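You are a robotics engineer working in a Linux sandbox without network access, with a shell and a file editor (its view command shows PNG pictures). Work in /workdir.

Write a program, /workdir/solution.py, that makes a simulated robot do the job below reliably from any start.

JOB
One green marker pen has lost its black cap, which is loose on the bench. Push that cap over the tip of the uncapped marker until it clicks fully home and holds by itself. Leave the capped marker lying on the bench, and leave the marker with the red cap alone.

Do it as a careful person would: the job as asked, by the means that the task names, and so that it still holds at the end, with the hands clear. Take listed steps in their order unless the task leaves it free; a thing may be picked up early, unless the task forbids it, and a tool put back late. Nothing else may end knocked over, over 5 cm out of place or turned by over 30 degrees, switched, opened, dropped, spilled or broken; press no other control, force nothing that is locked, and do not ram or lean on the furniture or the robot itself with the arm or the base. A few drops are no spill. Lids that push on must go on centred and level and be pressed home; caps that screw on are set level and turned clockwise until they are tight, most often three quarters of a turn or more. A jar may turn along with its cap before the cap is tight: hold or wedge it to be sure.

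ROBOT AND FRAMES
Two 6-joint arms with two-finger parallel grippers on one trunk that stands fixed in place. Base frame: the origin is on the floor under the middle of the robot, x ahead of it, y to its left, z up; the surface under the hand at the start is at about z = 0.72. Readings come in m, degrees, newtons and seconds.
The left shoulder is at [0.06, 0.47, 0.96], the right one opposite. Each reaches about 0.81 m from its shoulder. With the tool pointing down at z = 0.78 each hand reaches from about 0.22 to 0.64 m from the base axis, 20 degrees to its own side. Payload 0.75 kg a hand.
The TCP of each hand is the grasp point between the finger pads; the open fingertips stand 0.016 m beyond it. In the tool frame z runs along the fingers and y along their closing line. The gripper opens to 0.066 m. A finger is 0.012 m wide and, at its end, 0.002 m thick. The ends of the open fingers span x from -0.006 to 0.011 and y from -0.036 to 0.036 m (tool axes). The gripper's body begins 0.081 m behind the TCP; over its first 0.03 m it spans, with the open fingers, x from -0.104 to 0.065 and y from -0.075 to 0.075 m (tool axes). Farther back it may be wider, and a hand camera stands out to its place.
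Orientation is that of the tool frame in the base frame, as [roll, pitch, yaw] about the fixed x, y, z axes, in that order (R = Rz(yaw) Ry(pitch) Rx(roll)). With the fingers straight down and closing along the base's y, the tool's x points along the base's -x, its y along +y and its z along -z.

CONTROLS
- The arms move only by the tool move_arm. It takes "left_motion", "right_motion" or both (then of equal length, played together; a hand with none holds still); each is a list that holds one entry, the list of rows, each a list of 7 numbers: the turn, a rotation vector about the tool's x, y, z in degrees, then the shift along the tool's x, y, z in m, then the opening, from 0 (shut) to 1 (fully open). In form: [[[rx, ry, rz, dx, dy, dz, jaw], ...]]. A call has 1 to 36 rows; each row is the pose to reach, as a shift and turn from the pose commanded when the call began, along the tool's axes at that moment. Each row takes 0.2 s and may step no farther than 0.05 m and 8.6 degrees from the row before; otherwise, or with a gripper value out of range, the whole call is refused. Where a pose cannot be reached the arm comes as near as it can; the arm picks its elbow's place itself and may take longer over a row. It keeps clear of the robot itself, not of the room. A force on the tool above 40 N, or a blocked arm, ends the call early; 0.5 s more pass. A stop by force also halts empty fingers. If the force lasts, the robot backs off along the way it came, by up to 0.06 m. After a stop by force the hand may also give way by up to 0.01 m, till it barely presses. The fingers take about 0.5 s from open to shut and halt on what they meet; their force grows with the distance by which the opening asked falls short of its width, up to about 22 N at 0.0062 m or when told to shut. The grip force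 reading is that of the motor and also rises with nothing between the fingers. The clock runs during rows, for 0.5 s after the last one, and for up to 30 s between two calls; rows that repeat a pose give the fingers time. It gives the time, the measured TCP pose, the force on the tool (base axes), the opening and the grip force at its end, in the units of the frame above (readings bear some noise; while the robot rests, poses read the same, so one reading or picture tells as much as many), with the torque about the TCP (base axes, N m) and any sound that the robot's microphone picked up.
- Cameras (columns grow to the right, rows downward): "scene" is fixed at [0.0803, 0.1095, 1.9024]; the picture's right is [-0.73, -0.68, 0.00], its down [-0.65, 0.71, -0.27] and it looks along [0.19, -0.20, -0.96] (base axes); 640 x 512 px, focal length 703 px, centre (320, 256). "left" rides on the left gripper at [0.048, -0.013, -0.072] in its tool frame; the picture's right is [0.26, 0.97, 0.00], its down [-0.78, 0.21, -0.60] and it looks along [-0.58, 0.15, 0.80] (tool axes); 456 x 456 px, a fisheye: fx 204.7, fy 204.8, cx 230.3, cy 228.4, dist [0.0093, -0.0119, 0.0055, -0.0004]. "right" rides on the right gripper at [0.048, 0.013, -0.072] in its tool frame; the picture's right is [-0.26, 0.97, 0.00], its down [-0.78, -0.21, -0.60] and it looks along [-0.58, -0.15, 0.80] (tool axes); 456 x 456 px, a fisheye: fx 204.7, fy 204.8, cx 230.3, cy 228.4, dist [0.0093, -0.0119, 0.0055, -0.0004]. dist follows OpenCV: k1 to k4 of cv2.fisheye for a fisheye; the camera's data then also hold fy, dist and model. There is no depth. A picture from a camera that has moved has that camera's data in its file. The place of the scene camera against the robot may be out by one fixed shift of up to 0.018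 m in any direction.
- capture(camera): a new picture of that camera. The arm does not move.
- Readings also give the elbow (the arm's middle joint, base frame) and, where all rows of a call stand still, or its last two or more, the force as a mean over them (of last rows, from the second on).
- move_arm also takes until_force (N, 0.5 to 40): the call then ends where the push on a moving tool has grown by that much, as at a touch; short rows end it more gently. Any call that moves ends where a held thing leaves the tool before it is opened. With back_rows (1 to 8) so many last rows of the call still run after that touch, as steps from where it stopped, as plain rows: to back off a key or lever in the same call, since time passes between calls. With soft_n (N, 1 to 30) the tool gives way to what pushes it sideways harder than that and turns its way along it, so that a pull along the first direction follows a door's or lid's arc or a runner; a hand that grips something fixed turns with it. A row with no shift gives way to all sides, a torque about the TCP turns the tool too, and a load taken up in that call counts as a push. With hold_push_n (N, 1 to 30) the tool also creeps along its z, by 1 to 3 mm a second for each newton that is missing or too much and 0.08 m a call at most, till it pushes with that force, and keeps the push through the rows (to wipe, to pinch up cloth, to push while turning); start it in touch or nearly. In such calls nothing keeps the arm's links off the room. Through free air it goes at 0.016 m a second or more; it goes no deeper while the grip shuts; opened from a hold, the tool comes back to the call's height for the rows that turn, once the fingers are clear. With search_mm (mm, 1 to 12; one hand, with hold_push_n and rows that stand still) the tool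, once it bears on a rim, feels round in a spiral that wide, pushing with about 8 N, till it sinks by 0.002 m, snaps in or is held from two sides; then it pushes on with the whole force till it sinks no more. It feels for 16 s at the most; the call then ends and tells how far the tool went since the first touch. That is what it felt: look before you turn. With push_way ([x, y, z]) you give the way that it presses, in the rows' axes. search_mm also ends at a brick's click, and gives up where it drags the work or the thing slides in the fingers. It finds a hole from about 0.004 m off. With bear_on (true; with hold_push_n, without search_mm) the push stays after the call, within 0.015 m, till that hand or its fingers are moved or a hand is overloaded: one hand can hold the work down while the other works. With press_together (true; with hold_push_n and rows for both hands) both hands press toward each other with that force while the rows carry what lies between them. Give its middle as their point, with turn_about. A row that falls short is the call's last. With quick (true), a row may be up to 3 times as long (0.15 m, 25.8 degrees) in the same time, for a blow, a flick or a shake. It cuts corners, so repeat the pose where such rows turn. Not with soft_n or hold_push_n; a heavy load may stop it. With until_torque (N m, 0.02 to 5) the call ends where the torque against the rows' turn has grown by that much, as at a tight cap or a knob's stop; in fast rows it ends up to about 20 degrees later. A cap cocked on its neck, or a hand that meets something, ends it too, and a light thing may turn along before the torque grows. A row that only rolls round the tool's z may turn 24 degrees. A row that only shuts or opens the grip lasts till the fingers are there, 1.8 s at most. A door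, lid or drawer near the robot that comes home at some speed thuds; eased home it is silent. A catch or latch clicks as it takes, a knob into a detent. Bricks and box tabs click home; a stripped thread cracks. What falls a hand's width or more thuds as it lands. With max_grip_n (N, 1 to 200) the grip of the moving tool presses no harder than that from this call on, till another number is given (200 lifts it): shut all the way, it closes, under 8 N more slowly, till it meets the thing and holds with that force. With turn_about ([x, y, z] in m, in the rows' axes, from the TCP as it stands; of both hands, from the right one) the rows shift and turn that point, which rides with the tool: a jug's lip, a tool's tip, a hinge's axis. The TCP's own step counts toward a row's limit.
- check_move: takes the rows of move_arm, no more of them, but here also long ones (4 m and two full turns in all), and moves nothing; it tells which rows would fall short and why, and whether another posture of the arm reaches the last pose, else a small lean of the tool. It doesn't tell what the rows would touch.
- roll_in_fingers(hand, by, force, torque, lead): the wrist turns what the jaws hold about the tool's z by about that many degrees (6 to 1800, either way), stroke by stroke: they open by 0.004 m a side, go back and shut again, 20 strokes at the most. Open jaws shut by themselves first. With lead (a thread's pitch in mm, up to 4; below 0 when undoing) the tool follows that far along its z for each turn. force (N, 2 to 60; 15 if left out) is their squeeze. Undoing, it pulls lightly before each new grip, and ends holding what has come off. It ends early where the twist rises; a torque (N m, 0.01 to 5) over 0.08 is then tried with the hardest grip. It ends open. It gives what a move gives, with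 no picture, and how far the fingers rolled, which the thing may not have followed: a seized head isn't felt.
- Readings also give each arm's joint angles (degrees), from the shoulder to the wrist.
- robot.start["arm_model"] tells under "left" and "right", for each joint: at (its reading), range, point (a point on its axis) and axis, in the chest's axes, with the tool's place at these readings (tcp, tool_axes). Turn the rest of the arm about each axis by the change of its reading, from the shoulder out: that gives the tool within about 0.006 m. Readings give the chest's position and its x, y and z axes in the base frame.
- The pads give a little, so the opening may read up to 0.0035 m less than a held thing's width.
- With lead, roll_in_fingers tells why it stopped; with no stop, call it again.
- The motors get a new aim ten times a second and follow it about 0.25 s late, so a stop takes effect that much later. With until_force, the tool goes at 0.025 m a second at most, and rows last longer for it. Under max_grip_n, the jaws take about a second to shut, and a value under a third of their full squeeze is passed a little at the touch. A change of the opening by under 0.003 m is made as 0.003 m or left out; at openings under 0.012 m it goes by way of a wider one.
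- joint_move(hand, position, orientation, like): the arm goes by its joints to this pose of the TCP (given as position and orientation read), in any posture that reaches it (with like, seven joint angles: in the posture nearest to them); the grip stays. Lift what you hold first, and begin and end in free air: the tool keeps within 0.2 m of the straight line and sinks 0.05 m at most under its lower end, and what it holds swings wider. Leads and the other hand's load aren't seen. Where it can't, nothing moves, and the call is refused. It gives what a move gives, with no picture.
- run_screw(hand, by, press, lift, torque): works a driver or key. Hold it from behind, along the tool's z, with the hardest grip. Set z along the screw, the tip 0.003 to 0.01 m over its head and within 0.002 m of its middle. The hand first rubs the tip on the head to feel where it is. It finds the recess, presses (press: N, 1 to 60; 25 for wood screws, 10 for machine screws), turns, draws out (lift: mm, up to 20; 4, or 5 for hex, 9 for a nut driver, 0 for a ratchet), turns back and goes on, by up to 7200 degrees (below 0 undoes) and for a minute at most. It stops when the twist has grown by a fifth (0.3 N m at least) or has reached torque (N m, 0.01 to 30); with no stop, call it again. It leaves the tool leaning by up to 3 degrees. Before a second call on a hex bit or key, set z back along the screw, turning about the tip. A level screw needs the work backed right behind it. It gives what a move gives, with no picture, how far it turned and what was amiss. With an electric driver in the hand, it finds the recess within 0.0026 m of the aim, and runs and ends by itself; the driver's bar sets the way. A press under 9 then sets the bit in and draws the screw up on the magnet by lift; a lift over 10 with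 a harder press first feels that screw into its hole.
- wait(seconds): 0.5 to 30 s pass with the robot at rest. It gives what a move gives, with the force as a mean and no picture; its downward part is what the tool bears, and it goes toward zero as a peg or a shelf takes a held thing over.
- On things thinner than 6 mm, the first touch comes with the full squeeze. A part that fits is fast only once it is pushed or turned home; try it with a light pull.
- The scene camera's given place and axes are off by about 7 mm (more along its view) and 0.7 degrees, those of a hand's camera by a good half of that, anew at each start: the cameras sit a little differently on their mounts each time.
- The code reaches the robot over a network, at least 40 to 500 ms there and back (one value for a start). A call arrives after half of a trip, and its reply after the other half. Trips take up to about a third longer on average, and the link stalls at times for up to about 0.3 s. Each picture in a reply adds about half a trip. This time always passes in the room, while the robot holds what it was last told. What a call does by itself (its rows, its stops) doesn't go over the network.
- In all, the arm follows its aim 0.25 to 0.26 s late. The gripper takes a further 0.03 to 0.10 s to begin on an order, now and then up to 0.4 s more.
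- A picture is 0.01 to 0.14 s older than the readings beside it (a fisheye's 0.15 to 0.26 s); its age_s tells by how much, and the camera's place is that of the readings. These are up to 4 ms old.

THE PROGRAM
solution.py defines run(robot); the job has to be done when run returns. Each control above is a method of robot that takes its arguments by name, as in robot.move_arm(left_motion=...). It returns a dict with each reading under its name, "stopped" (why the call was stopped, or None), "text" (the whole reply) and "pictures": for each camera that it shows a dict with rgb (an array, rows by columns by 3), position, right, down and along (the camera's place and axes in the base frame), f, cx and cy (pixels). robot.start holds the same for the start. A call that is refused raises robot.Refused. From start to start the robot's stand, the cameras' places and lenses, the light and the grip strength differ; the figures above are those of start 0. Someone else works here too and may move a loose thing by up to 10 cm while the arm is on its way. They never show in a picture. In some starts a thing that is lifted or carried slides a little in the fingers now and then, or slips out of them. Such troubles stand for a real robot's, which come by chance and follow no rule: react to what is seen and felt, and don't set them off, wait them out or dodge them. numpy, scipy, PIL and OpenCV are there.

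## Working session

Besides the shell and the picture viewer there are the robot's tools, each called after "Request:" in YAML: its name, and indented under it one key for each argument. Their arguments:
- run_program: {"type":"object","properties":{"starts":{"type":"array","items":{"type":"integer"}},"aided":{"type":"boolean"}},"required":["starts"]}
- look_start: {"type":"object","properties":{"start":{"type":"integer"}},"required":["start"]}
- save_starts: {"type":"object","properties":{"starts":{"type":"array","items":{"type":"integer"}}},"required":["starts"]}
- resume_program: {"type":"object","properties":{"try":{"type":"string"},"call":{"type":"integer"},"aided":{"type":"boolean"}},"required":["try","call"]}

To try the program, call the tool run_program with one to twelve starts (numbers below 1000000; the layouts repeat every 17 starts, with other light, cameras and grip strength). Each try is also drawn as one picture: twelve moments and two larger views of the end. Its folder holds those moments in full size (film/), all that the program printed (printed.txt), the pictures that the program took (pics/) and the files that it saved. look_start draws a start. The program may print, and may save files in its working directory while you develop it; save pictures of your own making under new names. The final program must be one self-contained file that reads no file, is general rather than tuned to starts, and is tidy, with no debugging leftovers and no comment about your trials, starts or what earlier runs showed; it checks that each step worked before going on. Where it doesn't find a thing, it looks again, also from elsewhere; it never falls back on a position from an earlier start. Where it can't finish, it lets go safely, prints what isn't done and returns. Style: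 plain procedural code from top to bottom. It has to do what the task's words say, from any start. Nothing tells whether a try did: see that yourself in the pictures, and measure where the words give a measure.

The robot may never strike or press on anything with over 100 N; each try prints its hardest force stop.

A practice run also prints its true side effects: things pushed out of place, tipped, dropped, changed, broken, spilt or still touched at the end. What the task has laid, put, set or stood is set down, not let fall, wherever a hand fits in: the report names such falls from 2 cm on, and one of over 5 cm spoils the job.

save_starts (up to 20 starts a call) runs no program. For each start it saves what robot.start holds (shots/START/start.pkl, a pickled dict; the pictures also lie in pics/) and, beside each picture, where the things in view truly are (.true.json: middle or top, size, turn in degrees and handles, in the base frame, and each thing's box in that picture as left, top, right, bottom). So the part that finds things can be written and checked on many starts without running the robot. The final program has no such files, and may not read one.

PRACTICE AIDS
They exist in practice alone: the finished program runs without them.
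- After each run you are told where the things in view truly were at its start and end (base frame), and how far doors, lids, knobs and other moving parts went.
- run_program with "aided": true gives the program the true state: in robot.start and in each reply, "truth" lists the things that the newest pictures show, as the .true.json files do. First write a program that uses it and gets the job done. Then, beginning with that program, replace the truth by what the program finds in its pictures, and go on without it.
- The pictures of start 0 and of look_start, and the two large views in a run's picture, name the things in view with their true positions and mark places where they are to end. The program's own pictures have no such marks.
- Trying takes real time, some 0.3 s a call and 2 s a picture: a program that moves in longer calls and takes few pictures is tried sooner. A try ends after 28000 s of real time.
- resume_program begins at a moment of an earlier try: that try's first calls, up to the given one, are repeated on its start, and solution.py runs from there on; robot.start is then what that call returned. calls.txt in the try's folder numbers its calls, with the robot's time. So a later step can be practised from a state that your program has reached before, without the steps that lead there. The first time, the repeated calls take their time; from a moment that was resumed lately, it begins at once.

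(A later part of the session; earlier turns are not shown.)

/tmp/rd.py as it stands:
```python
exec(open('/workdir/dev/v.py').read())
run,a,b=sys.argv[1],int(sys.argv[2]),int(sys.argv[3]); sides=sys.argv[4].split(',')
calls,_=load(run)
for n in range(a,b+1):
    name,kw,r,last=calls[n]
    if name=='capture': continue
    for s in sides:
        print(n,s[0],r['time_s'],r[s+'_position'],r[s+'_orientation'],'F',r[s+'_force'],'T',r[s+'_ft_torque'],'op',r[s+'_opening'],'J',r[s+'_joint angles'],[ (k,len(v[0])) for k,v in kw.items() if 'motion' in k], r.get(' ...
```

Request:
run_program:
  starts: [12,15,0,3,1,7,4,8]
  aided: true

```text
start 12: the program ran to its end; ended at 136 s after 86 calls; force stops 0; side effects: none; picture: runs/025_start12/film.png
truly, at the start (base frame, m): black-ink marker pen middle [0.359, 0.111, 0.73], turned -53.0 degrees; marker cap middle [0.35, -0.13, 0.744], turned -90.0 degrees; ink pad middle [0.525, -0.06, 0.726], turned -90.0 degrees; rubber stamp middle [0.515, 0.05, 0.759], turned -82.0 degrees; contents card middle [0.505, 0.18, 0.72], turned -86.0 degrees; contents card middle [0.56, -0.2, 0.72], turned -104.0 degrees; red-ink marker pen middle [0.535, -0.302, 0.73], turned 168.0 degrees; ink pad lid middle [0.597, -0.06, 0.732], turned to 170.0 degrees (shut 0.0, open 175.0); label roll middle [0.63, 0.25, 0.771], turned -90.0 degrees; marker cap middle [0.587, -0.313, 0.731], turned 168.0 degrees
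truly, at the end (base frame, m): black-ink marker pen middle [0.363, 0.109, 0.73], turned -111.0 degrees; marker cap middle [0.37, 0.162, 0.731], turned -7.0 degrees; contents card middle [0.505, 0.18, 0.72], turned -86.0 degrees; red-ink marker pen middle [0.535, -0.302, 0.73], turned 168.0 degrees; contents card middle [0.56, -0.2, 0.72], turned -104.0 degrees; rubber stamp middle [0.515, 0.05, 0.759], turned -82.0 degrees; ink pad middle [0.525, -0.06, 0.726], turned -90.0 degrees; marker cap middle [0.587, -0.313, 0.731], turned 168.0 degrees; label roll middle [0.63, 0.25, 0.771], turned -90.0 degrees; second bench drawer middle [0.416, -0.32, 0.589], slid to 0.0 (shut 0.0, open 0.32); first bench drawer middle [0.416, 0.117, 0.589], slid to 0.0 (shut 0.0, open 0.32); polythene sleeve middle [0.56, -0.45, 0.72], its own corners [[0.461, -0.385, 0.72], [0.469, -0.525, 0.72], [0.658, -0.515, 0.72], [0.651, -0.375, 0.72]], 100% lying open; ink pad lid middle [0.597, -0.06, 0.732], turned to 170.0 degrees (shut 0.0, open 175.0); postal scale tare button middle [0.696, -0.128, 0.739], slid to -0.0 (shut 0.0, open 0.002); print button middle [0.738, 0.125, 0.808], slid to -0.0 (shut 0.0, open 0.003); sponge middle [0.51, -0.61, 0.736]
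truly, parts that move: ink pad lid turns from 0 (shut) to 175 (open) degrees: 170 at the start, 170 to 170 on the way, 170 at the end; second bench drawer slides from 0 (shut) to 320 (open) mm: 0 at the start, 0 to 0 on the way, 0 at the end; first bench drawer slides from 0 (shut) to 320 (open) mm: 0 at the start, 0 to 0 on the way, 0 at the end; printer switch turns from -10 (shut) to 10 (open) degrees: -10 at the start, -10 to -10 on the way, -10 at the end; print button slides from 0 (shut) to 3 (open) mm: -0 at the start, -0 to -0 on the way, -0 at the end; postal scale tare button slides from 0 (shut) to 2 (open) mm: -0 at the start, -0 to -0 on the way, -0 at the end
The cap is on and the marker lies on the bench.

start 15: the program ran to its end; ended at 187 s after 100 calls; force stops 0; side effects: none; picture: runs/025_start15/film.png
truly, at the start (base frame, m): black-ink marker pen middle [0.359, 0.111, 0.73], turned -53.0 degrees; marker cap middle [0.35, -0.13, 0.744], turned -90.0 degrees; rubber stamp middle [0.515, 0.05, 0.759], turned -82.0 degrees; contents card middle [0.505, 0.18, 0.72], turned -86.0 degrees; red-ink marker pen middle [0.535, -0.302, 0.73], turned 168.0 degrees; contents card middle [0.56, -0.2, 0.72], turned -104.0 degrees; ink pad middle [0.525, -0.06, 0.726], turned -90.0 degrees; marker cap middle [0.587, -0.313, 0.731], turned 168.0 degrees; ink pad lid middle [0.597, -0.06, 0.732], turned to 170.0 degrees (shut 0.0, open 175.0); label roll middle [0.63, 0.25, 0.771], turned -90.0 degrees; first bench drawer middle [0.416, 0.117, 0.589], slid to 0.0 (shut 0.0, open 0.32); postal scale tare button middle [0.696, -0.128, 0.739], slid to -0.0 (shut 0.0, open 0.002); print button middle [0.738, 0.125, 0.808],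 slid to -0.0 (shut 0.0, open 0.003); polythene sleeve middle [0.56, -0.45, 0.72], its own corners [[0.461, -0.385, 0.72], [0.469, -0.525, 0.72], [0.659, -0.515, 0.72], [0.651, -0.375, 0.72]], 100% lying open
truly, at the end (base frame, m): black-ink marker pen middle [0.354, 0.11, 0.73], turned -12.0 degrees; marker cap middle [0.361, 0.162, 0.73], turned -8.0 degrees; contents card middle [0.505, 0.18, 0.72], turned -86.0 degrees; red-ink marker pen middle [0.535, -0.302, 0.73], turned 168.0 degrees; contents card middle [0.56, -0.2, 0.72], turned -104.0 degrees; rubber stamp middle [0.515, 0.05, 0.759], turned -82.0 degrees; ink pad middle [0.525, -0.06, 0.726], turned -90.0 degrees; marker cap middle [0.587, -0.313, 0.731], turned 168.0 degrees; label roll middle [0.63, 0.25, 0.771], turned -90.0 degrees; second bench drawer middle [0.416, -0.32, 0.589], slid to 0.0 (shut 0.0, open 0.32); first bench drawer middle [0.416, 0.117, 0.589], slid to 0.0 (shut 0.0, open 0.32); polythene sleeve middle [0.56, -0.45, 0.72], its own corners [[0.461, -0.385, 0.72], [0.469, -0.525, 0.72], [0.659, -0.515, 0.72], [0.651, -0.375, 0.72]], 100% lying open; ink pad lid middle [0.597, -0.06, 0.732], turned to 170.0 degrees (shut 0.0, open 175.0); postal scale tare button middle [0.696, -0.128, 0.739], slid to -0.0 (shut 0.0, open 0.002); sponge middle [0.51, -0.61, 0.736]
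truly, parts that move: ink pad lid turns from 0 (shut) to 175 (open) degrees: 170 at the start, 170 to 170 on the way, 170 at the end; first bench drawer slides from 0 (shut) to 320 (open) mm: 0 at the start, 0 to 0 on the way, 0 at the end; postal scale tare button slides from 0 (shut) to 2 (open) mm: -0 at the start, -0 to -0 on the way, -0 at the end; print button slides from 0 (shut) to 3 (open) mm: -0 at the start, -0 to -0 on the way, -0 at the end; second bench drawer slides from 0 (shut) to 320 (open) mm: 0 at the start, 0 to 0 on the way, 0 at the end; printer switch turns from -10 (shut) to 10 (open) degrees: -10 at the start, -10 to -10 on the way, -10 at the end
INJECTED ccarry 0.0
Trouble: the marker slipped out.
The cap is on and the marker lies on the bench.

start 0: the program ran to its end; ended at 245 s after 149 calls; force stops 0; side effects: marker was pushed out of place; picture: runs/025_start0/film.png
truly, at the start (base frame, m): black-ink marker pen middle [0.359, 0.061, 0.73], turned -53.0 degrees; marker cap middle [0.35, -0.18, 0.744], turned -90.0 degrees; red-ink marker pen middle [0.535, -0.352, 0.73], turned 168.0 degrees; contents card middle [0.56, -0.25, 0.72], turned -104.0 degrees; marker cap middle [0.587, -0.363, 0.731], turned 168.0 degrees; ink pad middle [0.525, -0.11, 0.726], turned -90.0 degrees; rubber stamp middle [0.515, 0.0, 0.759], turned -82.0 degrees; contents card middle [0.505, 0.13, 0.72], turned -86.0 degrees; ink pad lid middle [0.597, -0.11, 0.732], turned to 170.0 degrees (shut 0.0, open 175.0); polythene sleeve middle [0.56, -0.5, 0.72], its own corners [[0.461, -0.435, 0.72], [0.469, -0.575, 0.72], [0.659, -0.565, 0.72], [0.651, -0.425, 0.72]], 100% lying open; postal scale tare button middle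 [0.696, -0.178, 0.739], slid to -0.0 (shut 0.0, open 0.002); second bench drawer middle [0.416, -0.37, 0.589], slid to 0.0 (shut 0.0, open 0.32); label roll middle [0.63, 0.2, 0.771], turned -90.0 degrees; first bench drawer middle [0.416, 0.067, 0.589], slid to 0.0 (shut 0.0, open 0.32); print button middle [0.738, 0.075, 0.808], slid to -0.0 (shut 0.0, open 0.003); printer switch middle [0.74, 0.168, 0.809], turned to -10.0 degrees (shut -10.0, open 10.0)
truly, at the end (base frame, m): black-ink marker pen middle [0.359, -0.006, 0.73], turned -12.0 degrees; marker cap middle [0.368, 0.046, 0.73], turned -10.0 degrees; contents card middle [0.505, 0.13, 0.72], turned -86.0 degrees; red-ink marker pen middle [0.535, -0.352, 0.73], turned 168.0 degrees; contents card middle [0.56, -0.25, 0.72], turned -104.0 degrees; ink pad middle [0.525, -0.11, 0.726], turned -90.0 degrees; label roll middle [0.63, 0.2, 0.771], turned -90.0 degrees; marker cap middle [0.587, -0.363, 0.731], turned 168.0 degrees; rubber stamp middle [0.515, 0.0, 0.759], turned -82.0 degrees; ink pad lid middle [0.597, -0.11, 0.732], turned to 170.0 degrees (shut 0.0, open 175.0); second bench drawer middle [0.416, -0.37, 0.589], slid to 0.0 (shut 0.0, open 0.32); first bench drawer middle [0.416, 0.067, 0.589], slid to 0.0 (shut 0.0, open 0.32); polythene sleeve middle [0.56, -0.5, 0.72], its own corners [[0.461, -0.435, 0.72], [0.469, -0.575, 0.72], [0.659, -0.565, 0.72], [0.651, -0.425, 0.72]], 100% lying open; postal scale tare button middle [0.696, -0.178, 0.739], slid to -0.0 (shut 0.0, open 0.002); printer switch middle [0.74, 0.168, 0.809], turned to -10.0 degrees (shut -10.0, open 10.0)
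truly, parts that move: ink pad lid turns from 0 (shut) to 175 (open) degrees: 170 at the start, 170 to 170 on the way, 170 at the end; postal scale tare button slides from 0 (shut) to 2 (open) mm: -0 at the start, -0 to -0 on the way, -0 at the end; second bench drawer slides from 0 (shut) to 320 (open) mm: 0 at the start, 0 to 0 on the way, 0 at the end; first bench drawer slides from 0 (shut) to 320 (open) mm: 0 at the start, 0 to 0 on the way, 0 at the end; print button slides from 0 (shut) to 3 (open) mm: -0 at the start, -0 to -0 on the way, -0 at the end; printer switch turns from -10 (shut) to 10 (open) degrees: -10 at the start, -10 to -10 on the way, -10 at the end
INJECTED mput ['0.36', '-0.03', '80', '-110']
The cap is on and the marker lies on the bench.

start 3: the program ran to its end; ended at 174 s after 111 calls; force stops 1, the hardest at 40 N; side effects: none; picture: runs/025_start3/film.png
truly, at the start (base frame, m): black-ink marker pen middle [0.359, 0.061, 0.73], turned -53.0 degrees; marker cap middle [0.35, -0.18, 0.744], turned -90.0 degrees; rubber stamp middle [0.515, 0.0, 0.759], turned -82.0 degrees; contents card middle [0.505, 0.13, 0.72], turned -86.0 degrees; ink pad middle [0.525, -0.11, 0.726], turned -90.0 degrees; contents card middle [0.56, -0.25, 0.72], turned -104.0 degrees; red-ink marker pen middle [0.535, -0.352, 0.73], turned 168.0 degrees; ink pad lid middle [0.597, -0.11, 0.732], turned to 170.0 degrees (shut 0.0, open 175.0); label roll middle [0.63, 0.2, 0.771], turned -90.0 degrees; marker cap middle [0.587, -0.363, 0.731], turned 168.0 degrees; print button middle [0.738, 0.075, 0.808], slid to -0.0 (shut 0.0, open 0.003); first bench drawer middle [0.416, 0.067, 0.589], slid to 0.0 (shut 0.0, open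 0.32); printer switch middle [0.74, 0.168, 0.809], turned to -10.0 degrees (shut -10.0, open 10.0); polythene sleeve middle [0.56, -0.5, 0.72], its own corners [[0.461, -0.435, 0.72], [0.469, -0.575, 0.72], [0.658, -0.565, 0.72], [0.651, -0.425, 0.72]], 100% lying open; label printer middle [0.819, 0.12, 0.762], turned -90.0 degrees
truly, at the end (base frame, m): black-ink marker pen middle [0.358, 0.059, 0.73], turned -11.0 degrees; marker cap middle [0.367, 0.112, 0.73], turned -9.0 degrees; contents card middle [0.505, 0.13, 0.72], turned -86.0 degrees; red-ink marker pen middle [0.535, -0.352, 0.73], turned 168.0 degrees; ink pad middle [0.525, -0.11, 0.726], turned -90.0 degrees; contents card middle [0.56, -0.25, 0.72], turned -104.0 degrees; label roll middle [0.63, 0.2, 0.771], turned -90.0 degrees; marker cap middle [0.587, -0.363, 0.731], turned 168.0 degrees; rubber stamp middle [0.515, 0.0, 0.759], turned -82.0 degrees; ink pad lid middle [0.597, -0.11, 0.732], turned to 170.0 degrees (shut 0.0, open 175.0); first bench drawer middle [0.416, 0.067, 0.589], slid to 0.0 (shut 0.0, open 0.32); polythene sleeve middle [0.56, -0.5, 0.72], its own corners [[0.461, -0.435, 0.72], [0.469, -0.575, 0.72], [0.658, -0.565, 0.72], [0.651, -0.425, 0.72]], 100% lying open; printer switch middle [0.74, 0.168, 0.809], turned to -10.0 degrees (shut -10.0, open 10.0)
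truly, parts that move: ink pad lid turns from 0 (shut) to 175 (open) degrees: 170 at the start, 170 to 170 on the way, 170 at the end; print button slides from 0 (shut) to 3 (open) mm: -0 at the start, -0 to -0 on the way, -0 at the end; first bench drawer slides from 0 (shut) to 320 (open) mm: 0 at the start, 0 to 0 on the way, 0 at the end; printer switch turns from -10 (shut) to 10 (open) degrees: -10 at the start, -10 to -10 on the way, -10 at the end; postal scale tare button slides from 0 (shut) to 2 (open) mm: -0 at the start, -0 to -0 on the way, -0 at the end
Trouble: stopped in row 1 (left hand): the force on the tool passed its limit at 40 N (the readings are from after the stop); the commanded pose is now the measured one.
The cap is on and the marker lies on the bench.

start 1: the program ran to its end; ended at 250 s after 124 calls; force stops 0; side effects: none; picture: runs/025_start1/film.png
truly, at the start (base frame, m): black-ink marker pen middle [0.359, 0.161, 0.73], turned -53.0 degrees; marker cap middle [0.35, -0.08, 0.744], turned -90.0 degrees; rubber stamp middle [0.515, 0.1, 0.759], turned -82.0 degrees; contents card middle [0.505, 0.23, 0.72], turned -86.0 degrees; ink pad middle [0.525, -0.01, 0.726], turned -90.0 degrees; contents card middle [0.56, -0.15, 0.72], turned -104.0 degrees; red-ink marker pen middle [0.535, -0.252, 0.73], turned 168.0 degrees; ink pad lid middle [0.597, -0.01, 0.732], turned to 170.0 degrees (shut 0.0, open 175.0); marker cap middle [0.587, -0.263, 0.731], turned 168.0 degrees; label roll middle [0.63, 0.3, 0.771], turned -90.0 degrees; first bench drawer middle [0.416, 0.167, 0.589], slid to 0.0 (shut 0.0, open 0.32); print button middle [0.738, 0.175, 0.808], slid to -0.0 (shut 0.0, open 0.003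); second bench drawer middle [0.416, -0.27, 0.589], slid to 0.0 (shut 0.0, open 0.32); printer switch middle [0.74, 0.268, 0.809], turned to -10.0 degrees (shut -10.0, open 10.0); polythene sleeve middle [0.56, -0.4, 0.72], its own corners [[0.461, -0.335, 0.72], [0.469, -0.475, 0.72], [0.658, -0.465, 0.72], [0.651, -0.325, 0.72]], 100% lying open
truly, at the end (base frame, m): black-ink marker pen middle [0.394, 0.095, 0.73], turned -12.0 degrees; marker cap middle [0.402, 0.147, 0.73], turned -9.0 degrees; contents card middle [0.505, 0.23, 0.72], turned -86.0 degrees; red-ink marker pen middle [0.535, -0.252, 0.73], turned 168.0 degrees; rubber stamp middle [0.515, 0.1, 0.759], turned -82.0 degrees; contents card middle [0.56, -0.15, 0.72], turned -104.0 degrees; marker cap middle [0.587, -0.263, 0.731], turned 168.0 degrees; second bench drawer middle [0.416, -0.27, 0.589], slid to 0.0 (shut 0.0, open 0.32); first bench drawer middle [0.416, 0.167, 0.589], slid to 0.0 (shut 0.0, open 0.32); label roll middle [0.63, 0.3, 0.771], turned -90.0 degrees; polythene sleeve middle [0.56, -0.4, 0.72], its own corners [[0.461, -0.335, 0.72], [0.469, -0.475, 0.72], [0.658, -0.465, 0.72], [0.651, -0.325, 0.72]], 100% lying open; ink pad middle [0.525, -0.01, 0.726], turned -90.0 degrees; ink pad lid middle [0.597, -0.01, 0.732], turned to 170.0 degrees (shut 0.0, open 175.0); sponge middle [0.51, -0.56, 0.736]
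truly, parts that move: ink pad lid turns from 0 (shut) to 175 (open) degrees: 170 at the start, 170 to 170 on the way, 170 at the end; first bench drawer slides from 0 (shut) to 320 (open) mm: 0 at the start, 0 to 0 on the way, 0 at the end; print button slides from 0 (shut) to 3 (open) mm: -0 at the start, -0 to -0 on the way, -0 at the end; second bench drawer slides from 0 (shut) to 320 (open) mm: 0 at the start, 0 to 0 on the way, 0 at the end; printer switch turns from -10 (shut) to 10 (open) degrees: -10 at the start, -10 to -10 on the way, -10 at the end; postal scale tare button slides from 0 (shut) to 2 (open) mm: -0 at the start, -0 to -0 on the way, -0 at the end
INJECTED mput ['0.42', '0.02', '80', '70']
The cap is on and the marker lies on the bench.

start 7: the program ran to its end; ended at 150 s after 83 calls; force stops 0; side effects: none; picture: runs/025_start7/film.png
truly, at the start (base frame, m): black-ink marker pen middle [0.359, 0.161, 0.73], turned -53.0 degrees; marker cap middle [0.35, -0.08, 0.744], turned -90.0 degrees; rubber stamp middle [0.515, 0.1, 0.759], turned -82.0 degrees; ink pad middle [0.525, -0.01, 0.726], turned -90.0 degrees; contents card middle [0.56, -0.15, 0.72], turned -104.0 degrees; red-ink marker pen middle [0.535, -0.252, 0.73], turned 168.0 degrees; contents card middle [0.505, 0.23, 0.72], turned -86.0 degrees; ink pad lid middle [0.597, -0.01, 0.732], turned to 170.0 degrees (shut 0.0, open 175.0); marker cap middle [0.587, -0.263, 0.731], turned 168.0 degrees; label roll middle [0.63, 0.3, 0.771], turned -90.0 degrees; postal scale tare button middle [0.696, -0.078, 0.739], slid to -0.0 (shut 0.0, open 0.002); print button middle [0.738, 0.175, 0.808], slid to -0.0 (shut 0.0, open 0.003); polythene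 sleeve middle [0.56, -0.4, 0.72], its own corners [[0.461, -0.335, 0.72], [0.469, -0.475, 0.72], [0.658, -0.465, 0.72], [0.651, -0.325, 0.72]], 100% lying open; printer switch middle [0.74, 0.268, 0.809], turned to -10.0 degrees (shut -10.0, open 10.0)
truly, at the end (base frame, m): black-ink marker pen middle [0.353, 0.16, 0.73], turned -9.0 degrees; marker cap middle [0.36, 0.212, 0.73], turned -8.0 degrees; contents card middle [0.505, 0.23, 0.72], turned -86.0 degrees; red-ink marker pen middle [0.535, -0.252, 0.73], turned 168.0 degrees; rubber stamp middle [0.515, 0.1, 0.759], turned -82.0 degrees; contents card middle [0.56, -0.15, 0.72], turned -104.0 degrees; marker cap middle [0.587, -0.263, 0.731], turned 168.0 degrees; label roll middle [0.63, 0.3, 0.771], turned -90.0 degrees; polythene sleeve middle [0.56, -0.4, 0.72], its own corners [[0.461, -0.335, 0.72], [0.469, -0.475, 0.72], [0.658, -0.465, 0.72], [0.651, -0.325, 0.72]], 100% lying open; ink pad middle [0.525, -0.01, 0.726], turned -90.0 degrees; ink pad lid middle [0.597, -0.01, 0.732], turned to 170.0 degrees (shut 0.0, open 175.0); sponge middle [0.51, -0.56, 0.736]; printer switch middle [0.74, 0.268, 0.809], turned to -10.0 degrees (shut -10.0, open 10.0); print button middle [0.738, 0.175, 0.808], slid to -0.0 (shut 0.0, open 0.003); postal scale tare button middle [0.696, -0.078, 0.739], slid to -0.0 (shut 0.0, open 0.002)
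truly, parts that move: ink pad lid turns from 0 (shut) to 175 (open) degrees: 170 at the start, 170 to 170 on the way, 170 at the end; postal scale tare button slides from 0 (shut) to 2 (open) mm: -0 at the start, -0 to -0 on the way, -0 at the end; print button slides from 0 (shut) to 3 (open) mm: -0 at the start, -0 to -0 on the way, -0 at the end; printer switch turns from -10 (shut) to 10 (open) degrees: -10 at the start, -10 to -10 on the way, -10 at the end
INJECTED lens
INJECTED lens
The cap is on and the marker lies on the bench.

start 4: the program ran to its end; ended at 182 s after 100 calls; force stops 0; side effects: none; picture: runs/025_start4/film.png
truly, at the start (base frame, m): black-ink marker pen middle [0.359, 0.161, 0.73], turned -53.0 degrees; marker cap middle [0.35, -0.08, 0.744], turned -90.0 degrees; red-ink marker pen middle [0.535, -0.252, 0.73], turned 168.0 degrees; contents card middle [0.56, -0.15, 0.72], turned -104.0 degrees; ink pad middle [0.525, -0.01, 0.726], turned -90.0 degrees; rubber stamp middle [0.515, 0.1, 0.759], turned -82.0 degrees; marker cap middle [0.587, -0.263, 0.731], turned 168.0 degrees; contents card middle [0.505, 0.23, 0.72], turned -86.0 degrees; ink pad lid middle [0.597, -0.01, 0.732], turned to 170.0 degrees (shut 0.0, open 175.0); label roll middle [0.63, 0.3, 0.771], turned -90.0 degrees; polythene sleeve middle [0.56, -0.4, 0.72], its own corners [[0.461, -0.335, 0.72], [0.469, -0.475, 0.72], [0.658, -0.465, 0.72], [0.651, -0.325, 0.72]], 100% lying open; second bench drawer middle [0.416, -0.27, 0.589], slid to 0.0 (shut 0.0, open 0.32); print button middle [0.738, 0.175, 0.808], slid to -0.0 (shut 0.0, open 0.003); printer switch middle [0.74, 0.268, 0.809], turned to -10.0 degrees (shut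 -10.0, open 10.0); first bench drawer middle [0.416, 0.167, 0.589], slid to 0.0 (shut 0.0, open 0.32)
truly, at the end (base frame, m): black-ink marker pen middle [0.36, 0.158, 0.73], turned 173.0 degrees; marker cap middle [0.367, 0.21, 0.731], turned -101.0 degrees; contents card middle [0.505, 0.23, 0.72], turned -86.0 degrees; red-ink marker pen middle [0.535, -0.252, 0.73], turned 168.0 degrees; rubber stamp middle [0.515, 0.1, 0.759], turned -82.0 degrees; contents card middle [0.56, -0.15, 0.72], turned -104.0 degrees; marker cap middle [0.587, -0.263, 0.731], turned 168.0 degrees; second bench drawer middle [0.416, -0.27, 0.589], slid to 0.0 (shut 0.0, open 0.32); label roll middle [0.63, 0.3, 0.771], turned -90.0 degrees; first bench drawer middle [0.416, 0.167, 0.589], slid to 0.0 (shut 0.0, open 0.32); polythene sleeve middle [0.56, -0.4, 0.72], its own corners [[0.461, -0.335, 0.72], [0.469, -0.475, 0.72], [0.658, -0.465, 0.72], [0.651, -0.325, 0.72]], 100% lying open; ink pad middle [0.525, -0.01, 0.726], turned -90.0 degrees; ink pad lid middle [0.597, -0.01, 0.732], turned to 170.0 degrees (shut 0.0, open 175.0); sponge middle [0.51, -0.56, 0.736]; print button middle [0.738, 0.175, 0.808], slid to -0.0 (shut 0.0, open 0.003)
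truly, parts that move: ink pad lid turns from 0 (shut) to 175 (open) degrees: 170 at the start, 170 to 170 on the way, 170 at the end; second bench drawer slides from 0 (shut) to 320 (open) mm: 0 at the start, 0 to 0 on the way, 0 at the end; print button slides from 0 (shut) to 3 (open) mm: -0 at the start, -0 to -0 on the way, -0 at the end; printer switch turns from -10 (shut) to 10 (open) degrees: -10 at the start, -10 to -10 on the way, -10 at the end; first bench drawer slides from 0 (shut) to 320 (open) mm: 0 at the start, 0 to 0 on the way, 0 at the end; postal scale tare button slides from 0 (shut) to 2 (open) mm: -0 at the start, -0 to -0 on the way, -0 at the end
INJECTED cstart 0.0
Trouble: the marker slipped out.
The cap is on and the marker lies on the bench.

start 8: the program ran to its end; ended at 187 s after 108 calls; force stops 0; side effects: none; picture: runs/025_start8/film.png
truly, at the start (base frame, m): black-ink marker pen middle [0.359, 0.111, 0.73], turned -53.0 degrees; contents card middle [0.505, 0.18, 0.72], turned -86.0 degrees; rubber stamp middle [0.515, 0.05, 0.759], turned -82.0 degrees; marker cap middle [0.35, -0.13, 0.744], turned -90.0 degrees; label roll middle [0.63, 0.25, 0.771], turned -90.0 degrees; ink pad middle [0.525, -0.06, 0.726], turned -90.0 degrees; first bench drawer middle [0.416, 0.117, 0.589], slid to 0.0 (shut 0.0, open 0.32); ink pad lid middle [0.597, -0.06, 0.732], turned to 170.0 degrees (shut 0.0, open 175.0); print button middle [0.738, 0.125, 0.808], slid to -0.0 (shut 0.0, open 0.003); printer switch middle [0.74, 0.218, 0.809], turned to -10.0 degrees (shut -10.0, open 10.0); red-ink marker pen middle [0.535, -0.302, 0.73], turned 168.0 degrees; contents card middle [0.56, -0.2, 0.72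], turned -104.0 degrees; marker cap middle [0.587, -0.313, 0.731], turned 168.0 degrees; label printer middle [0.819, 0.17, 0.762], turned -90.0 degrees
truly, at the end (base frame, m): black-ink marker pen middle [0.359, 0.11, 0.731], turned 172.0 degrees; marker cap middle [0.366, 0.162, 0.731], turned -9.0 degrees; contents card middle [0.505, 0.18, 0.72], turned -86.0 degrees; red-ink marker pen middle [0.535, -0.302, 0.73], turned 168.0 degrees; contents card middle [0.56, -0.2, 0.72], turned -104.0 degrees; rubber stamp middle [0.515, 0.05, 0.759], turned -82.0 degrees; ink pad middle [0.525, -0.06, 0.726], turned -90.0 degrees; marker cap middle [0.587, -0.313, 0.731], turned 168.0 degrees; label roll middle [0.63, 0.25, 0.771], turned -90.0 degrees; second bench drawer middle [0.416, -0.32, 0.589], slid to 0.0 (shut 0.0, open 0.32); first bench drawer middle [0.416, 0.117, 0.589], slid to 0.0 (shut 0.0, open 0.32); polythene sleeve middle [0.56, -0.45, 0.72], its own corners [[0.461, -0.385, 0.72], [0.469, -0.525, 0.72], [0.658, -0.515, 0.72], [0.651, -0.375, 0.72]], 100% lying open; ink pad lid middle [0.597, -0.06, 0.732], turned to 170.0 degrees (shut 0.0, open 175.0); sponge middle [0.51, -0.61, 0.736]
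truly, parts that move: first bench drawer slides from 0 (shut) to 320 (open) mm: 0 at the start, 0 to 0 on the way, 0 at the end; ink pad lid turns from 0 (shut) to 175 (open) degrees: 170 at the start, 170 to 170 on the way, 170 at the end; print button slides from 0 (shut) to 3 (open) mm: -0 at the start, -0 to -0 on the way, -0 at the end; printer switch turns from -10 (shut) to 10 (open) degrees: -10 at the start, -10 to -10 on the way, -10 at the end; second bench drawer slides from 0 (shut) to 320 (open) mm: 0 at the start, 0 to 0 on the way, 0 at the end; postal scale tare button slides from 0 (shut) to 2 (open) mm: -0 at the start, -0 to -0 on the way, -0 at the end
INJECTED ccarry 0.0
Trouble: the marker slipped out.
The cap is on and the marker lies on the bench.
```

```bash
cd /workdir && cut -c1-200 runs/025_start3/trace.txt | head -30; echo; python /tmp/rd.py 025_start3 6 18 left | cut -c1-200; echo; cut -c1-170 runs/025_start0/trace.txt | grep -v measure_pair
```

```text
  3.8 #3    truth b[0.359, 0.061, 0.73] t90 m[0.35, -0.18, 0.744] t0
  3.8 #3 lens_offset [-2.6, 1.2, -1.1] 0.91 n=2
  3.8 #3 calibrate [-2.6, 1.2, -1.1]
  3.8 #4 lens_offset [-3.1, -0.7, 8.5] 0.94 n=2
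  3.8 #4 calibrate [-3.1, -0.7, 8.5]
  3.8 #6 survey marker [(3.32, [0.369, 0.086, 0.714], [0.1, 1.0, 0.0]), (2.09, [0.358, 0.016, 0.715], [-0.1, -1.0, 0.0])]
 11.4 #9 survey marker [(3.93, [0.363, 0.096, 0.726], [0.1, 1.0, -0.0]), (1.99, [0.353, 0.027, 0.73], [-0.1, -1.0, 0.1])]
 19.9 #16 ['stopped in row 1 (left hand): the force on the tool passed its limit at 40 N (the readings are from after the stop); the commanded pose is now the measured one']
 19.9 >>> Trouble: stopped in row 1 (left hand): the force on the tool passed its limit at 40 N (the readings are from after the stop); the commanded pose is now the measured one.
 27.7 #20    truth b[0.358, 0.061, 0.73] t90 m[0.35, -0.18, 0.744] t0
 27.7 #21 survey cap [(2.17, [0.343, -0.179, 0.728], [0.0, 0.0, -1.0]), (0.97, [0.338, -0.23, 0.73], [-0.0, 0.1, -1.0])]
 37.3 #24 survey cap [(1.96, [0.352, -0.178, 0.721], [0.0, -0.0, -1.0])]
 48.1 #32 check_grip cap ang 27 at [11.6, 0.5, 34.0] 0.85
 50.1 #33 take right [0.351, -0.18, 0.721] [0.016, -0.059, -0.998]
 55.7 #35    truth b[0.358, 0.061, 0.73] t90 m[0.34, -0.218, 0.784] t73
 55.7 #36    truth b[0.358, 0.061, 0.73] t90 m[0.34, -0.218, 0.785] t73
 55.7 #36 survey marker [(3.16, [0.368, 0.086, 0.714], [0.1, 1.0, 0.0]), (2.12, [0.357, 0.016, 0.715], [-0.1, -1.0, 0.0])]
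 63.4 #38    truth b[0.358, 0.061, 0.73] t90 m[0.338, -0.219, 0.784] t73
 63.4 #39 survey marker [(3.02, [0.364, 0.093, 0.73], [0.1, 1.0, 0.1]), (1.83, [0.354, 0.019, 0.727], [-0.1, -1.0, -0.0])]
 67.7 #41    truth b[0.358, 0.061, 0.73] t90 m[0.338, -0.219, 0.783] t73
 70.0 #44    truth b[0.358, 0.061, 0.73] t90 m[0.338, -0.219, 0.783] t74
 72.8 #48    truth b[0.357, 0.061, 0.73] t90 m[0.337, -0.219, 0.783] t74
 72.8 #48 check_grip marker ang 90 at [33.4, 0.2, 7.7] 0.85
 75.0 #49 take left [0.364, 0.093, 0.732] [0.131, 0.989, 0.062]
 77.4 #51    truth b[0.328, 0.186, 0.757] t94 m[0.337, -0.219, 0.783] t74
 77.4 #51 check_grip marker ang 90 at [33.8, 0.1, 7.6] 0.82
 79.6 #53    truth b[0.33, 0.189, 0.739] t93 m[0.337, -0.219, 0.783] t74
 79.6 #53 check_grip marker ang 90 at [33.7, 0.7, 8.1] 0.84
 83.0 #55 ease_off left blocked 3.5
 87.7 #57 lay marker

7 l 11.4 [0.365, 0.0607, 0.7989] [179.5, -18.6, -97.9] F [-9.9, 12.6, 4.3] T [0.3, 0.26, -0.22] op 0.0659 J [47.7, 36.6, 0.0, 89.6, 21.2, 44.0, 115.6] [('left_motion', 18)] None
10 l 16.1 [0.3598, 0.0692, 0.775] [-180.0, -20.9, -98.1] F [3.3, -3.1, 5.8] T [0.24, 0.32, -0.16] op 0.0461 J [46.8, 37.4, 0.0, 94.5, 27.0, 37.7, 108.6] [('left_motion', 4)] None
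12 l 17.7 [0.3584, 0.0686, 0.7482] [-180.0, -20.7, -98.3] F [-8.1, 9.3, 7.3] T [0.24, 0.32, -0.2] op 0.0461 J [47.0, 40.9, 0.0, 94.3, 28.9, 35.0, 106.3] [('left_motion', 4)] None
14 l 18.9 [0.3599, 0.0684, 0.7348] [-180.0, -20.5, -99.1] F [-12.4, 12.1, 9.9] T [0.19, 0.28, -0.22] op 0.0464 J [46.9, 43.0, 0.0, 93.3, 29.4, 34.3, 104.6] [('left_motion', 2)] None
16 l 19.9 [0.3616, 0.0683, 0.7349] [-179.7, -20.8, -99.2] F [4.6, -5.1, -1.7] T [-0.01, -0.24, 0.02] op 0.039 J [46.8, 43.0, 0.0, 93.3, 29.8, 34.0, 104.1] [('left_motion', 3)] None
17 l 21.5 [0.3611, 0.0678, 0.735] [-179.8, -20.9, -99.4] F [0.0, -0.4, 0.4] T [0.13, 0.15, -0.13] op 0.0432 J [46.8, 43.0, 0.0, 93.3, 30.0, 34.3, 103.7] [('left_motion', 3)] None
18 l 23.5 [0.3595, 0.0697, 0.7904] [179.5, -20.1, -98.9] F [-0.8, 2.1, -10.1] T [-0.28, -0.3, 0.15] op 0.0432 J [46.8, 35.9, 0.0, 93.4, 24.9, 41.1, 110.2] [('left_motion', 7)] None

  4.5 #3    truth b[0.359, 0.061, 0.73] t90 m[0.35, -0.18, 0.744] t0
  4.5 #3 lens_offset [-2.1, 0.2, -2.4] 0.87 n=2
  4.5 #3 calibrate [-2.1, 0.2, -2.4]
  4.5 #4 lens_offset [1.6, -3.7, 2.6] 0.98 n=2
  4.5 #4 calibrate [1.6, -3.7, 2.6]
  4.5 #6 survey marker [(3.31, [0.375, 0.077, 0.721], [0.1, 1.0, 0.0]), (2.22, [0.363, 0.008, 0.722], [-0.2, -1.0, 0.0])]
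 12.9 #9 survey marker [(2.77, [0.364, 0.089, 0.726], [0.1, 1.0, -0.1]), (1.44, [0.355, 0.021, 0.735], [-0.1, -1.0, 0.2])]
 23.1 #17    truth b[0.361, 0.06, 0.73] t90 m[0.35, -0.18, 0.744] t0
 23.1 #17 check_grip marker ang -111 at [-25.5, -0.5, -1.3] 0.79
 25.6 #18 take left [0.362, 0.089, 0.725] [0.15, 0.988, -0.02]
 27.7 #20    truth b[0.363, -0.03, 0.751] t88 m[0.35, -0.18, 0.744] t0
 27.7 #20 check_grip marker ang -110 at [-25.7, -0.8, -1.1] 0.84
 30.1 #22    truth b[0.364, -0.03, 0.737] t88 m[0.35, -0.18, 0.744] t0
 30.1 #22 check_grip marker ang -111 at [-25.7, -0.6, -1.5] 0.85
 34.2 #24 ease_off left blocked 5.0
 38.1 #26 lay marker
 42.2 >>> INJECTED mput ['0.36', '-0.03', '80', '-110']
 42.2 #28    truth b[0.361, -0.025, 0.73] t90 m[0.35, -0.18, 0.744] t0
 42.2 #29 survey cap [(2.57, [0.348, -0.169, 0.73], [0.0, 0.1, -1.0]), (0.75, [0.327, 0.272, 0.724], [-0.0, 0.0, -1.0])]
 52.6 #32 survey cap [(2.62, [0.353, -0.173, 0.721], [-0.0, -0.0, -1.0]), (0.68, [0.326, 0.274, 0.724], [0.0, 0.0, -1.0])]
 65.2 #41    truth b[0.361, -0.025, 0.73] t90 m[0.349, -0.181, 0.744] t0
 65.2 #41 check_grip cap ang 27 at [11.3, 0.1, 34.9] 0.90
 67.2 #42 take right [0.353, -0.177, 0.722] [-0.002, -0.066, -0.998]
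 72.9 #44    truth b[0.361, -0.025, 0.73] t90 m[0.334, -0.216, 0.79] t72
 72.9 #45 survey marker [(2.82, [0.377, -0.014, 0.72], [0.2, 1.0, 0.1]), (0.74, [0.347, -0.061, 0.727], [-0.2, -1.0, 0.0])]
 79.8 #47    truth b[0.361, -0.025, 0.73] t90 m[0.333, -0.216, 0.789] t72
 79.8 #48 survey marker [(2.76, [0.365, 0.001, 0.726], [0.2, 1.0, -0.1]), (1.34, [0.355, -0.066, 0.736], [-0.1, -1.0, 0.2])]
 85.2 #51    truth b[0.361, -0.025, 0.73] t90 m[0.332, -0.217, 0.789] t72
 90.2 #57    truth b[0.361, -0.025, 0.73] t90 m[0.332, -0.217, 0.788] t72
 92.0 #59    truth b[0.363, -0.025, 0.73] t90 m[0.332, -0.217, 0.788] t72
 92.0 #59 check_grip marker ang -110 at [-28.9, -0.5, -2.3] 0.80
 94.3 #60 take left [0.364, 0.003, 0.726] [0.17, 0.985, -0.038]
 98.0 #62    truth b[0.334, 0.182, 0.756] t89 m[0.332, -0.217, 0.788] t72
 98.0 #62 check_grip marker ang -110 at [-28.8, -0.3, -2.7] 0.80
100.6 #64    truth b[0.331, 0.192, 0.735] t89 m[0.331, -0.217, 0.788] t72
100.6 #64 check_grip marker ang -109 at [-29.5, 0.0, -2.0] 0.84
104.2 #66 ease_off left blocked 4.7
108.2 #68 lay marker
108.2 #69    truth b[0.334, 0.186, 0.73] t90 m[0.331, -0.217, 0.788] t72
108.2 #70 survey marker [(3.33, [0.334, 0.216, 0.726], [-0.0, 1.0, -0.0]), (1.41, [0.335, 0.147, 0.731], [0.0, -1.0, 0.1])]
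119.9 #73    truth b[0.334, 0.186, 0.73] t90 m[0.331, -0.217, 0.787] t72
119.9 #74 survey marker [(2.84, [0.336, 0.206, 0.727], [-0.0, 1.0, 0.0]), (1.25, [0.335, 0.137, 0.732], [-0.0, -1.0, 0.1])]
131.0 #83    truth b[0.333, 0.186, 0.73] t90 m[0.331, -0.217, 0.787] t72
131.0 #83 check_grip marker ang 70 at [32.4, -1.2, 20.3] 0.83
133.6 #84 take left [0.331, 0.206, 0.727] [-0.002, 1.0, 0.001]
143.6 #87    truth b[0.33, 0.024, 0.779] t74 m[0.331, -0.217, 0.787] t72
143.6 #87 check_grip marker ang 70 at [31.6, -0.6, 20.9] 0.85
146.8 #89    truth b[0.33, 0.024, 0.78] t74 m[0.361, -0.072, 0.801] t69
146.8 #89 check_grip cap ang 27 at [12.8, -0.5, 35.9] 0.89
152.7 #94    truth b[0.33, 0.024, 0.78] t74 m[0.375, -0.057, 0.803] t73
155.2 #98    truth b[0.33, 0.024, 0.781] t74 m[0.374, -0.056, 0.808] t75
157.2 #101    truth b[0.33, 0.024, 0.781] t74 m[0.371, -0.049, 0.804] t75
159.3 #104    truth b[0.33, 0.024, 0.782] t74 m[0.365, -0.041, 0.803] t74
161.3 #107    truth b[0.33, 0.024, 0.782] t74 m[0.361, -0.034, 0.801] t74
167.6 #111 ['heard: snap']
167.6 #111 push 14 depth 13.8
169.0 #112 push -6 depth 14.2
187.4 #118    truth b[0.333, 0.2, 0.752] t90 m[0.331, 0.252, 0.752] t90
187.4 #118 check_grip capped ang 68 at [33.8, -1.1, 22.3] 0.71
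190.3 #120    truth b[0.33, 0.198, 0.738] t88 m[0.328, 0.251, 0.74] t88
190.3 #120 check_grip capped ang 67 at [33.9, -1.8, 22.5] 0.70
194.7 #122 ease_off left blocked 4.3
198.7 #124 lay capped
198.7 #125    truth b[0.333, 0.195, 0.73] t90 m[0.333, 0.248, 0.73] t90
198.7 #126 survey capped [(1.55, [0.335, 0.219, 0.726], [0.0, 1.0, -0.1])]
206.1 #129 survey capped [(1.84, [0.334, 0.219, 0.728], [0.0, 1.0, -0.0])]
218.6 #137    truth b[0.331, 0.196, 0.73] t90 m[0.33, 0.248, 0.73] t90
218.6 #137 check_grip capped ang 90 at [44.1, -0.9, 3.3] 0.56
221.5 #138 take left [0.329, 0.226, 0.734] [0.015, 1.0, -0.008]
225.2 #140    truth b[0.362, -0.011, 0.741] t92 m[0.37, 0.041, 0.739] t92
225.2 #140 check_grip capped ang 90 at [43.3, -1.0, 3.6] 0.57
228.0 #142    truth b[0.362, -0.018, 0.732] t92 m[0.37, 0.035, 0.731] t92
228.0 #142 check_grip capped ang 91 at [35.4, -1.2, 7.6] 0.68
232.6 #144 ease_off left blocked 4.9
236.5 #146 lay capped
236.5 #147    truth b[0.359, -0.006, 0.73] t90 m[0.368, 0.046, 0.73] t90
236.5 #148 survey capped [(1.7, [0.363, 0.015, 0.728], [0.2, 1.0, -0.0])]
245.1 >>> The cap is on and the marker lies on the bench.
```

```bash
cd /workdir && ls runs/025_start0 runs/025_start1; head -c 1500 runs/025_start0/calls.txt; grep -l "out of place" -r runs --include=*.txt | head; for r in runs/019* runs/02*; do echo $r $(grep truth $r/trace.txt | head -1 | grep -o 'b\[[^]]*\]') $(grep truth $r/trace.txt | tail -1 | grep -o 'b\[[^]]*\]') $(grep -h INJ $r/printed.txt | head -1); done
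```

```text
runs/025_start0:
calls.txt
film
film.png
log.pkl
pics
printed.txt
solution.py
trace.txt

runs/025_start1:
calls.txt
film
film.png
log.pkl
pics
printed.txt
solution.py
trace.txt
1 1.8 s move_arm
2 4.5 s move_arm
3 4.6 s capture
4 4.9 s capture
5 5.2 s capture
6 5.4 s capture
7 12.9 s move_arm
8 13.1 s capture
9 13.3 s capture
10 18.2 s move_arm
11 18.3 s capture
12 20.0 s move_arm
13 20.1 s capture
14 21.3 s move_arm
15 21.5 s capture
16 23.1 s move_arm
17 23.3 s capture
18 25.6 s move_arm
19 27.7 s move_arm
20 27.9 s capture
21 30.1 s move_arm
22 30.2 s capture
23 33.1 s move_arm
24 34.2 s move_arm
25 35.6 s move_arm
26 38.1 s move_arm
27 42.2 s move_arm
28 42.3 s capture
29 42.5 s capture
30 52.6 s move_arm
31 52.7 s capture
32 52.9 s capture
33 59.2 s move_arm
34 59.3 s capture
35 60.9 s move_arm
36 62.0 s move_arm
37 62.1 s capture
38 63.3 s move_arm
39 63.5 s capture
40 65.2 s move_arm
41 65.4 s capture
42 67.2 s move_arm
43 72.9 s move_arm
44 73.0 s capture
45 73.2 s capture
46 79.8 s move_arm
47 80.0 s capture
48 80.2 s capture
49 84.4 s move_arm
50 85.2 s move_arm
51 85.3 s capture
52 87.0 s move_arm
53 87.8 s move_arm
54 88.0 s capture
55 89.2 s move_arm
56 90.2 s move_arm
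57 90.4 s capture
58 92.0 s move_arm
59 92.1 s capture
60 94.3 s move_arm
61 98.0 s move_arm
62 98.1 s capture
63 100.6 s move_arm
64 100.7 s capture
65 103.2 s move_arm
66 104.2 s move_arm
67 105.7 s move_arm
68 108.2 s move_arm
69 108.3 s capture
70 108.5 s capture
71 118.9 s move_arm
72 119.9 s move_arm
73 120.0 s capture
74 120.2 s capture
75 125.2 s move_arm
76 125.3 s capture
77 127.0 s move_arm
78 127.8 s move_arm
79 128.0 s capture
80 129.2 s move_arm
81 129.3 s caruns/019_start0 b[0.359, 0.061, 0.73] b[0.363, 0.062, 0.731] INJECTED cappark 0.0
runs/019_start1 b[0.359, 0.161, 0.73] b[0.361, 0.158, 0.73] INJECTED caplift 0.0
runs/019_start2 b[0.359, 0.111, 0.73] b[0.356, 0.113, 0.738] INJECTED capline 0.0
runs/019_start3 b[0.359, 0.061, 0.73] b[0.363, 0.059, 0.73] INJECTED mcarry 0.0
runs/019_start4 b[0.359, 0.161, 0.73] b[0.363, 0.161, 0.731] INJECTED mend 0.0
runs/019_start5 b[0.359, 0.111, 0.73] b[0.36, 0.11, 0.73] INJECTED ccarry 0.0
runs/019_start6 b[0.359, 0.061, 0.73] b[0.36, 0.062, 0.731] INJECTED capnear 0.0
runs/019_start7 b[0.359, 0.161, 0.73] b[0.356, 0.157, 0.73] INJECTED cstart 0.0
runs/020_start0 b[0.359, 0.061, 0.73] b[0.352, 0.042, 0.73] INJECTED mput ['0.36', '-0.03', '80', '-110']
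runs/020_start1 b[0.359, 0.161, 0.73] b[0.359, 0.161, 0.73]
runs/020_start10 b[0.359, 0.161, 0.73] b[0.358, 0.161, 0.736] INJECTED capnear 0.0
runs/020_start11 b[0.359, 0.111, 0.73] b[0.358, 0.106, 0.73] INJECTED mon 0.0187
runs/020_start2 b[0.359, 0.111, 0.73] b[0.359, 0.111, 0.73] INJECTED capline 0.0
runs/020_start3 b[0.359, 0.061, 0.73] b[0.402, 0.078, 0.73] INJECTED mput ['0.42', '0.02', '80', '-110']
runs/020_start4 b[0.359, 0.161, 0.73] b[0.363, 0.156, 0.73] INJECTED far cap
runs/020_start5 b[0.359, 0.111, 0.73] b[0.363, 0.105, 0.73] INJECTED late cap
runs/020_start6 b[0.359, 0.061, 0.73] b[0.359, 0.061, 0.73]
runs/020_start7 b[0.359, 0.161, 0.73] b[0.362, 0.157, 0.73] INJECTED late cap
runs/020_start8 b[0.359, 0.111, 0.73] b[0.364, 0.105, 0.73] INJECTED capline 0.0
runs/020_start9 b[0.359, 0.061, 0.73] b[0.363, 0.06, 0.731] INJECTED cappark 0.0
runs/021_start0 b[0.359, 0.061, 0.73] b[0.345, 0.061, 0.73] INJECTED mput ['0.36', '-0.03', '80', '-110']
runs/021_start1 b[0.359, 0.161, 0.73] b[0.359, 0.158, 0.73] INJECTED cput ['0.35', '0.01', '-90']
runs/021_start10 b[0.359, 0.161, 0.73] b[0.356, 0.16, 0.73] INJECTED capnear 0.0
runs/021_start12 b[0.359, 0.111, 0.73] b[0.359, 0.111, 0.73]
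runs/021_start13 b[0.359, 0.111, 0.73] b[0.36, 0.108, 0.73] INJECTED mnear 0.0
runs/021_start14 b[0.359, 0.111, 0.73] b[0.359, 0.109, 0.73] INJECTED capon 0.0202
runs/021_start15 b[0.359, 0.111, 0.73] b[0.333, 0.068, 0.731] INJECTED ccarry 0.0
runs/021_start3 b[0.359, 0.061, 0.73] b[0.361, 0.058, 0.73] INJECTED mput ['0.37', '0.015', '80', '90']
runs/021_start6 b[0.359, 0.061, 0.73] b[0.355, 0.072, 0.73] INJECTED cput ['0.43', '-0.14', '-90']
runs/021_start9 b[0.359, 0.061, 0.73] b[0.359, 0.078, 0.73] INJECTED cappark 0.0
runs/025_start0 b[0.359, 0.061, 0.73] b[0.359, -0.006, 0.73] INJECTED mput ['0.36', '-0.03', '80', '-110']
runs/025_start1 b[0.359, 0.161, 0.73] b[0.394, 0.095, 0.73] INJECTED mput ['0.42', '0.02', '80', '70']
runs/025_start12 b[0.359, 0.111, 0.73] b[0.363, 0.109, 0.73]
runs/025_start15 b[0.359, 0.111, 0.73] b[0.354, 0.11, 0.73] INJECTED ccarry 0.0
runs/025_start3 b[0.359, 0.061, 0.73] b[0.358, 0.059, 0.73]
runs/025_start4 b[0.359, 0.161, 0.73] b[0.36, 0.158, 0.73] INJECTED cstart 0.0
runs/025_start7 b[0.359, 0.161, 0.73] b[0.353, 0.16, 0.73] INJECTED lens
runs/025_start8 b[0.359, 0.111, 0.73] b[0.359, 0.11, 0.731] INJECTED ccarry 0.0
```

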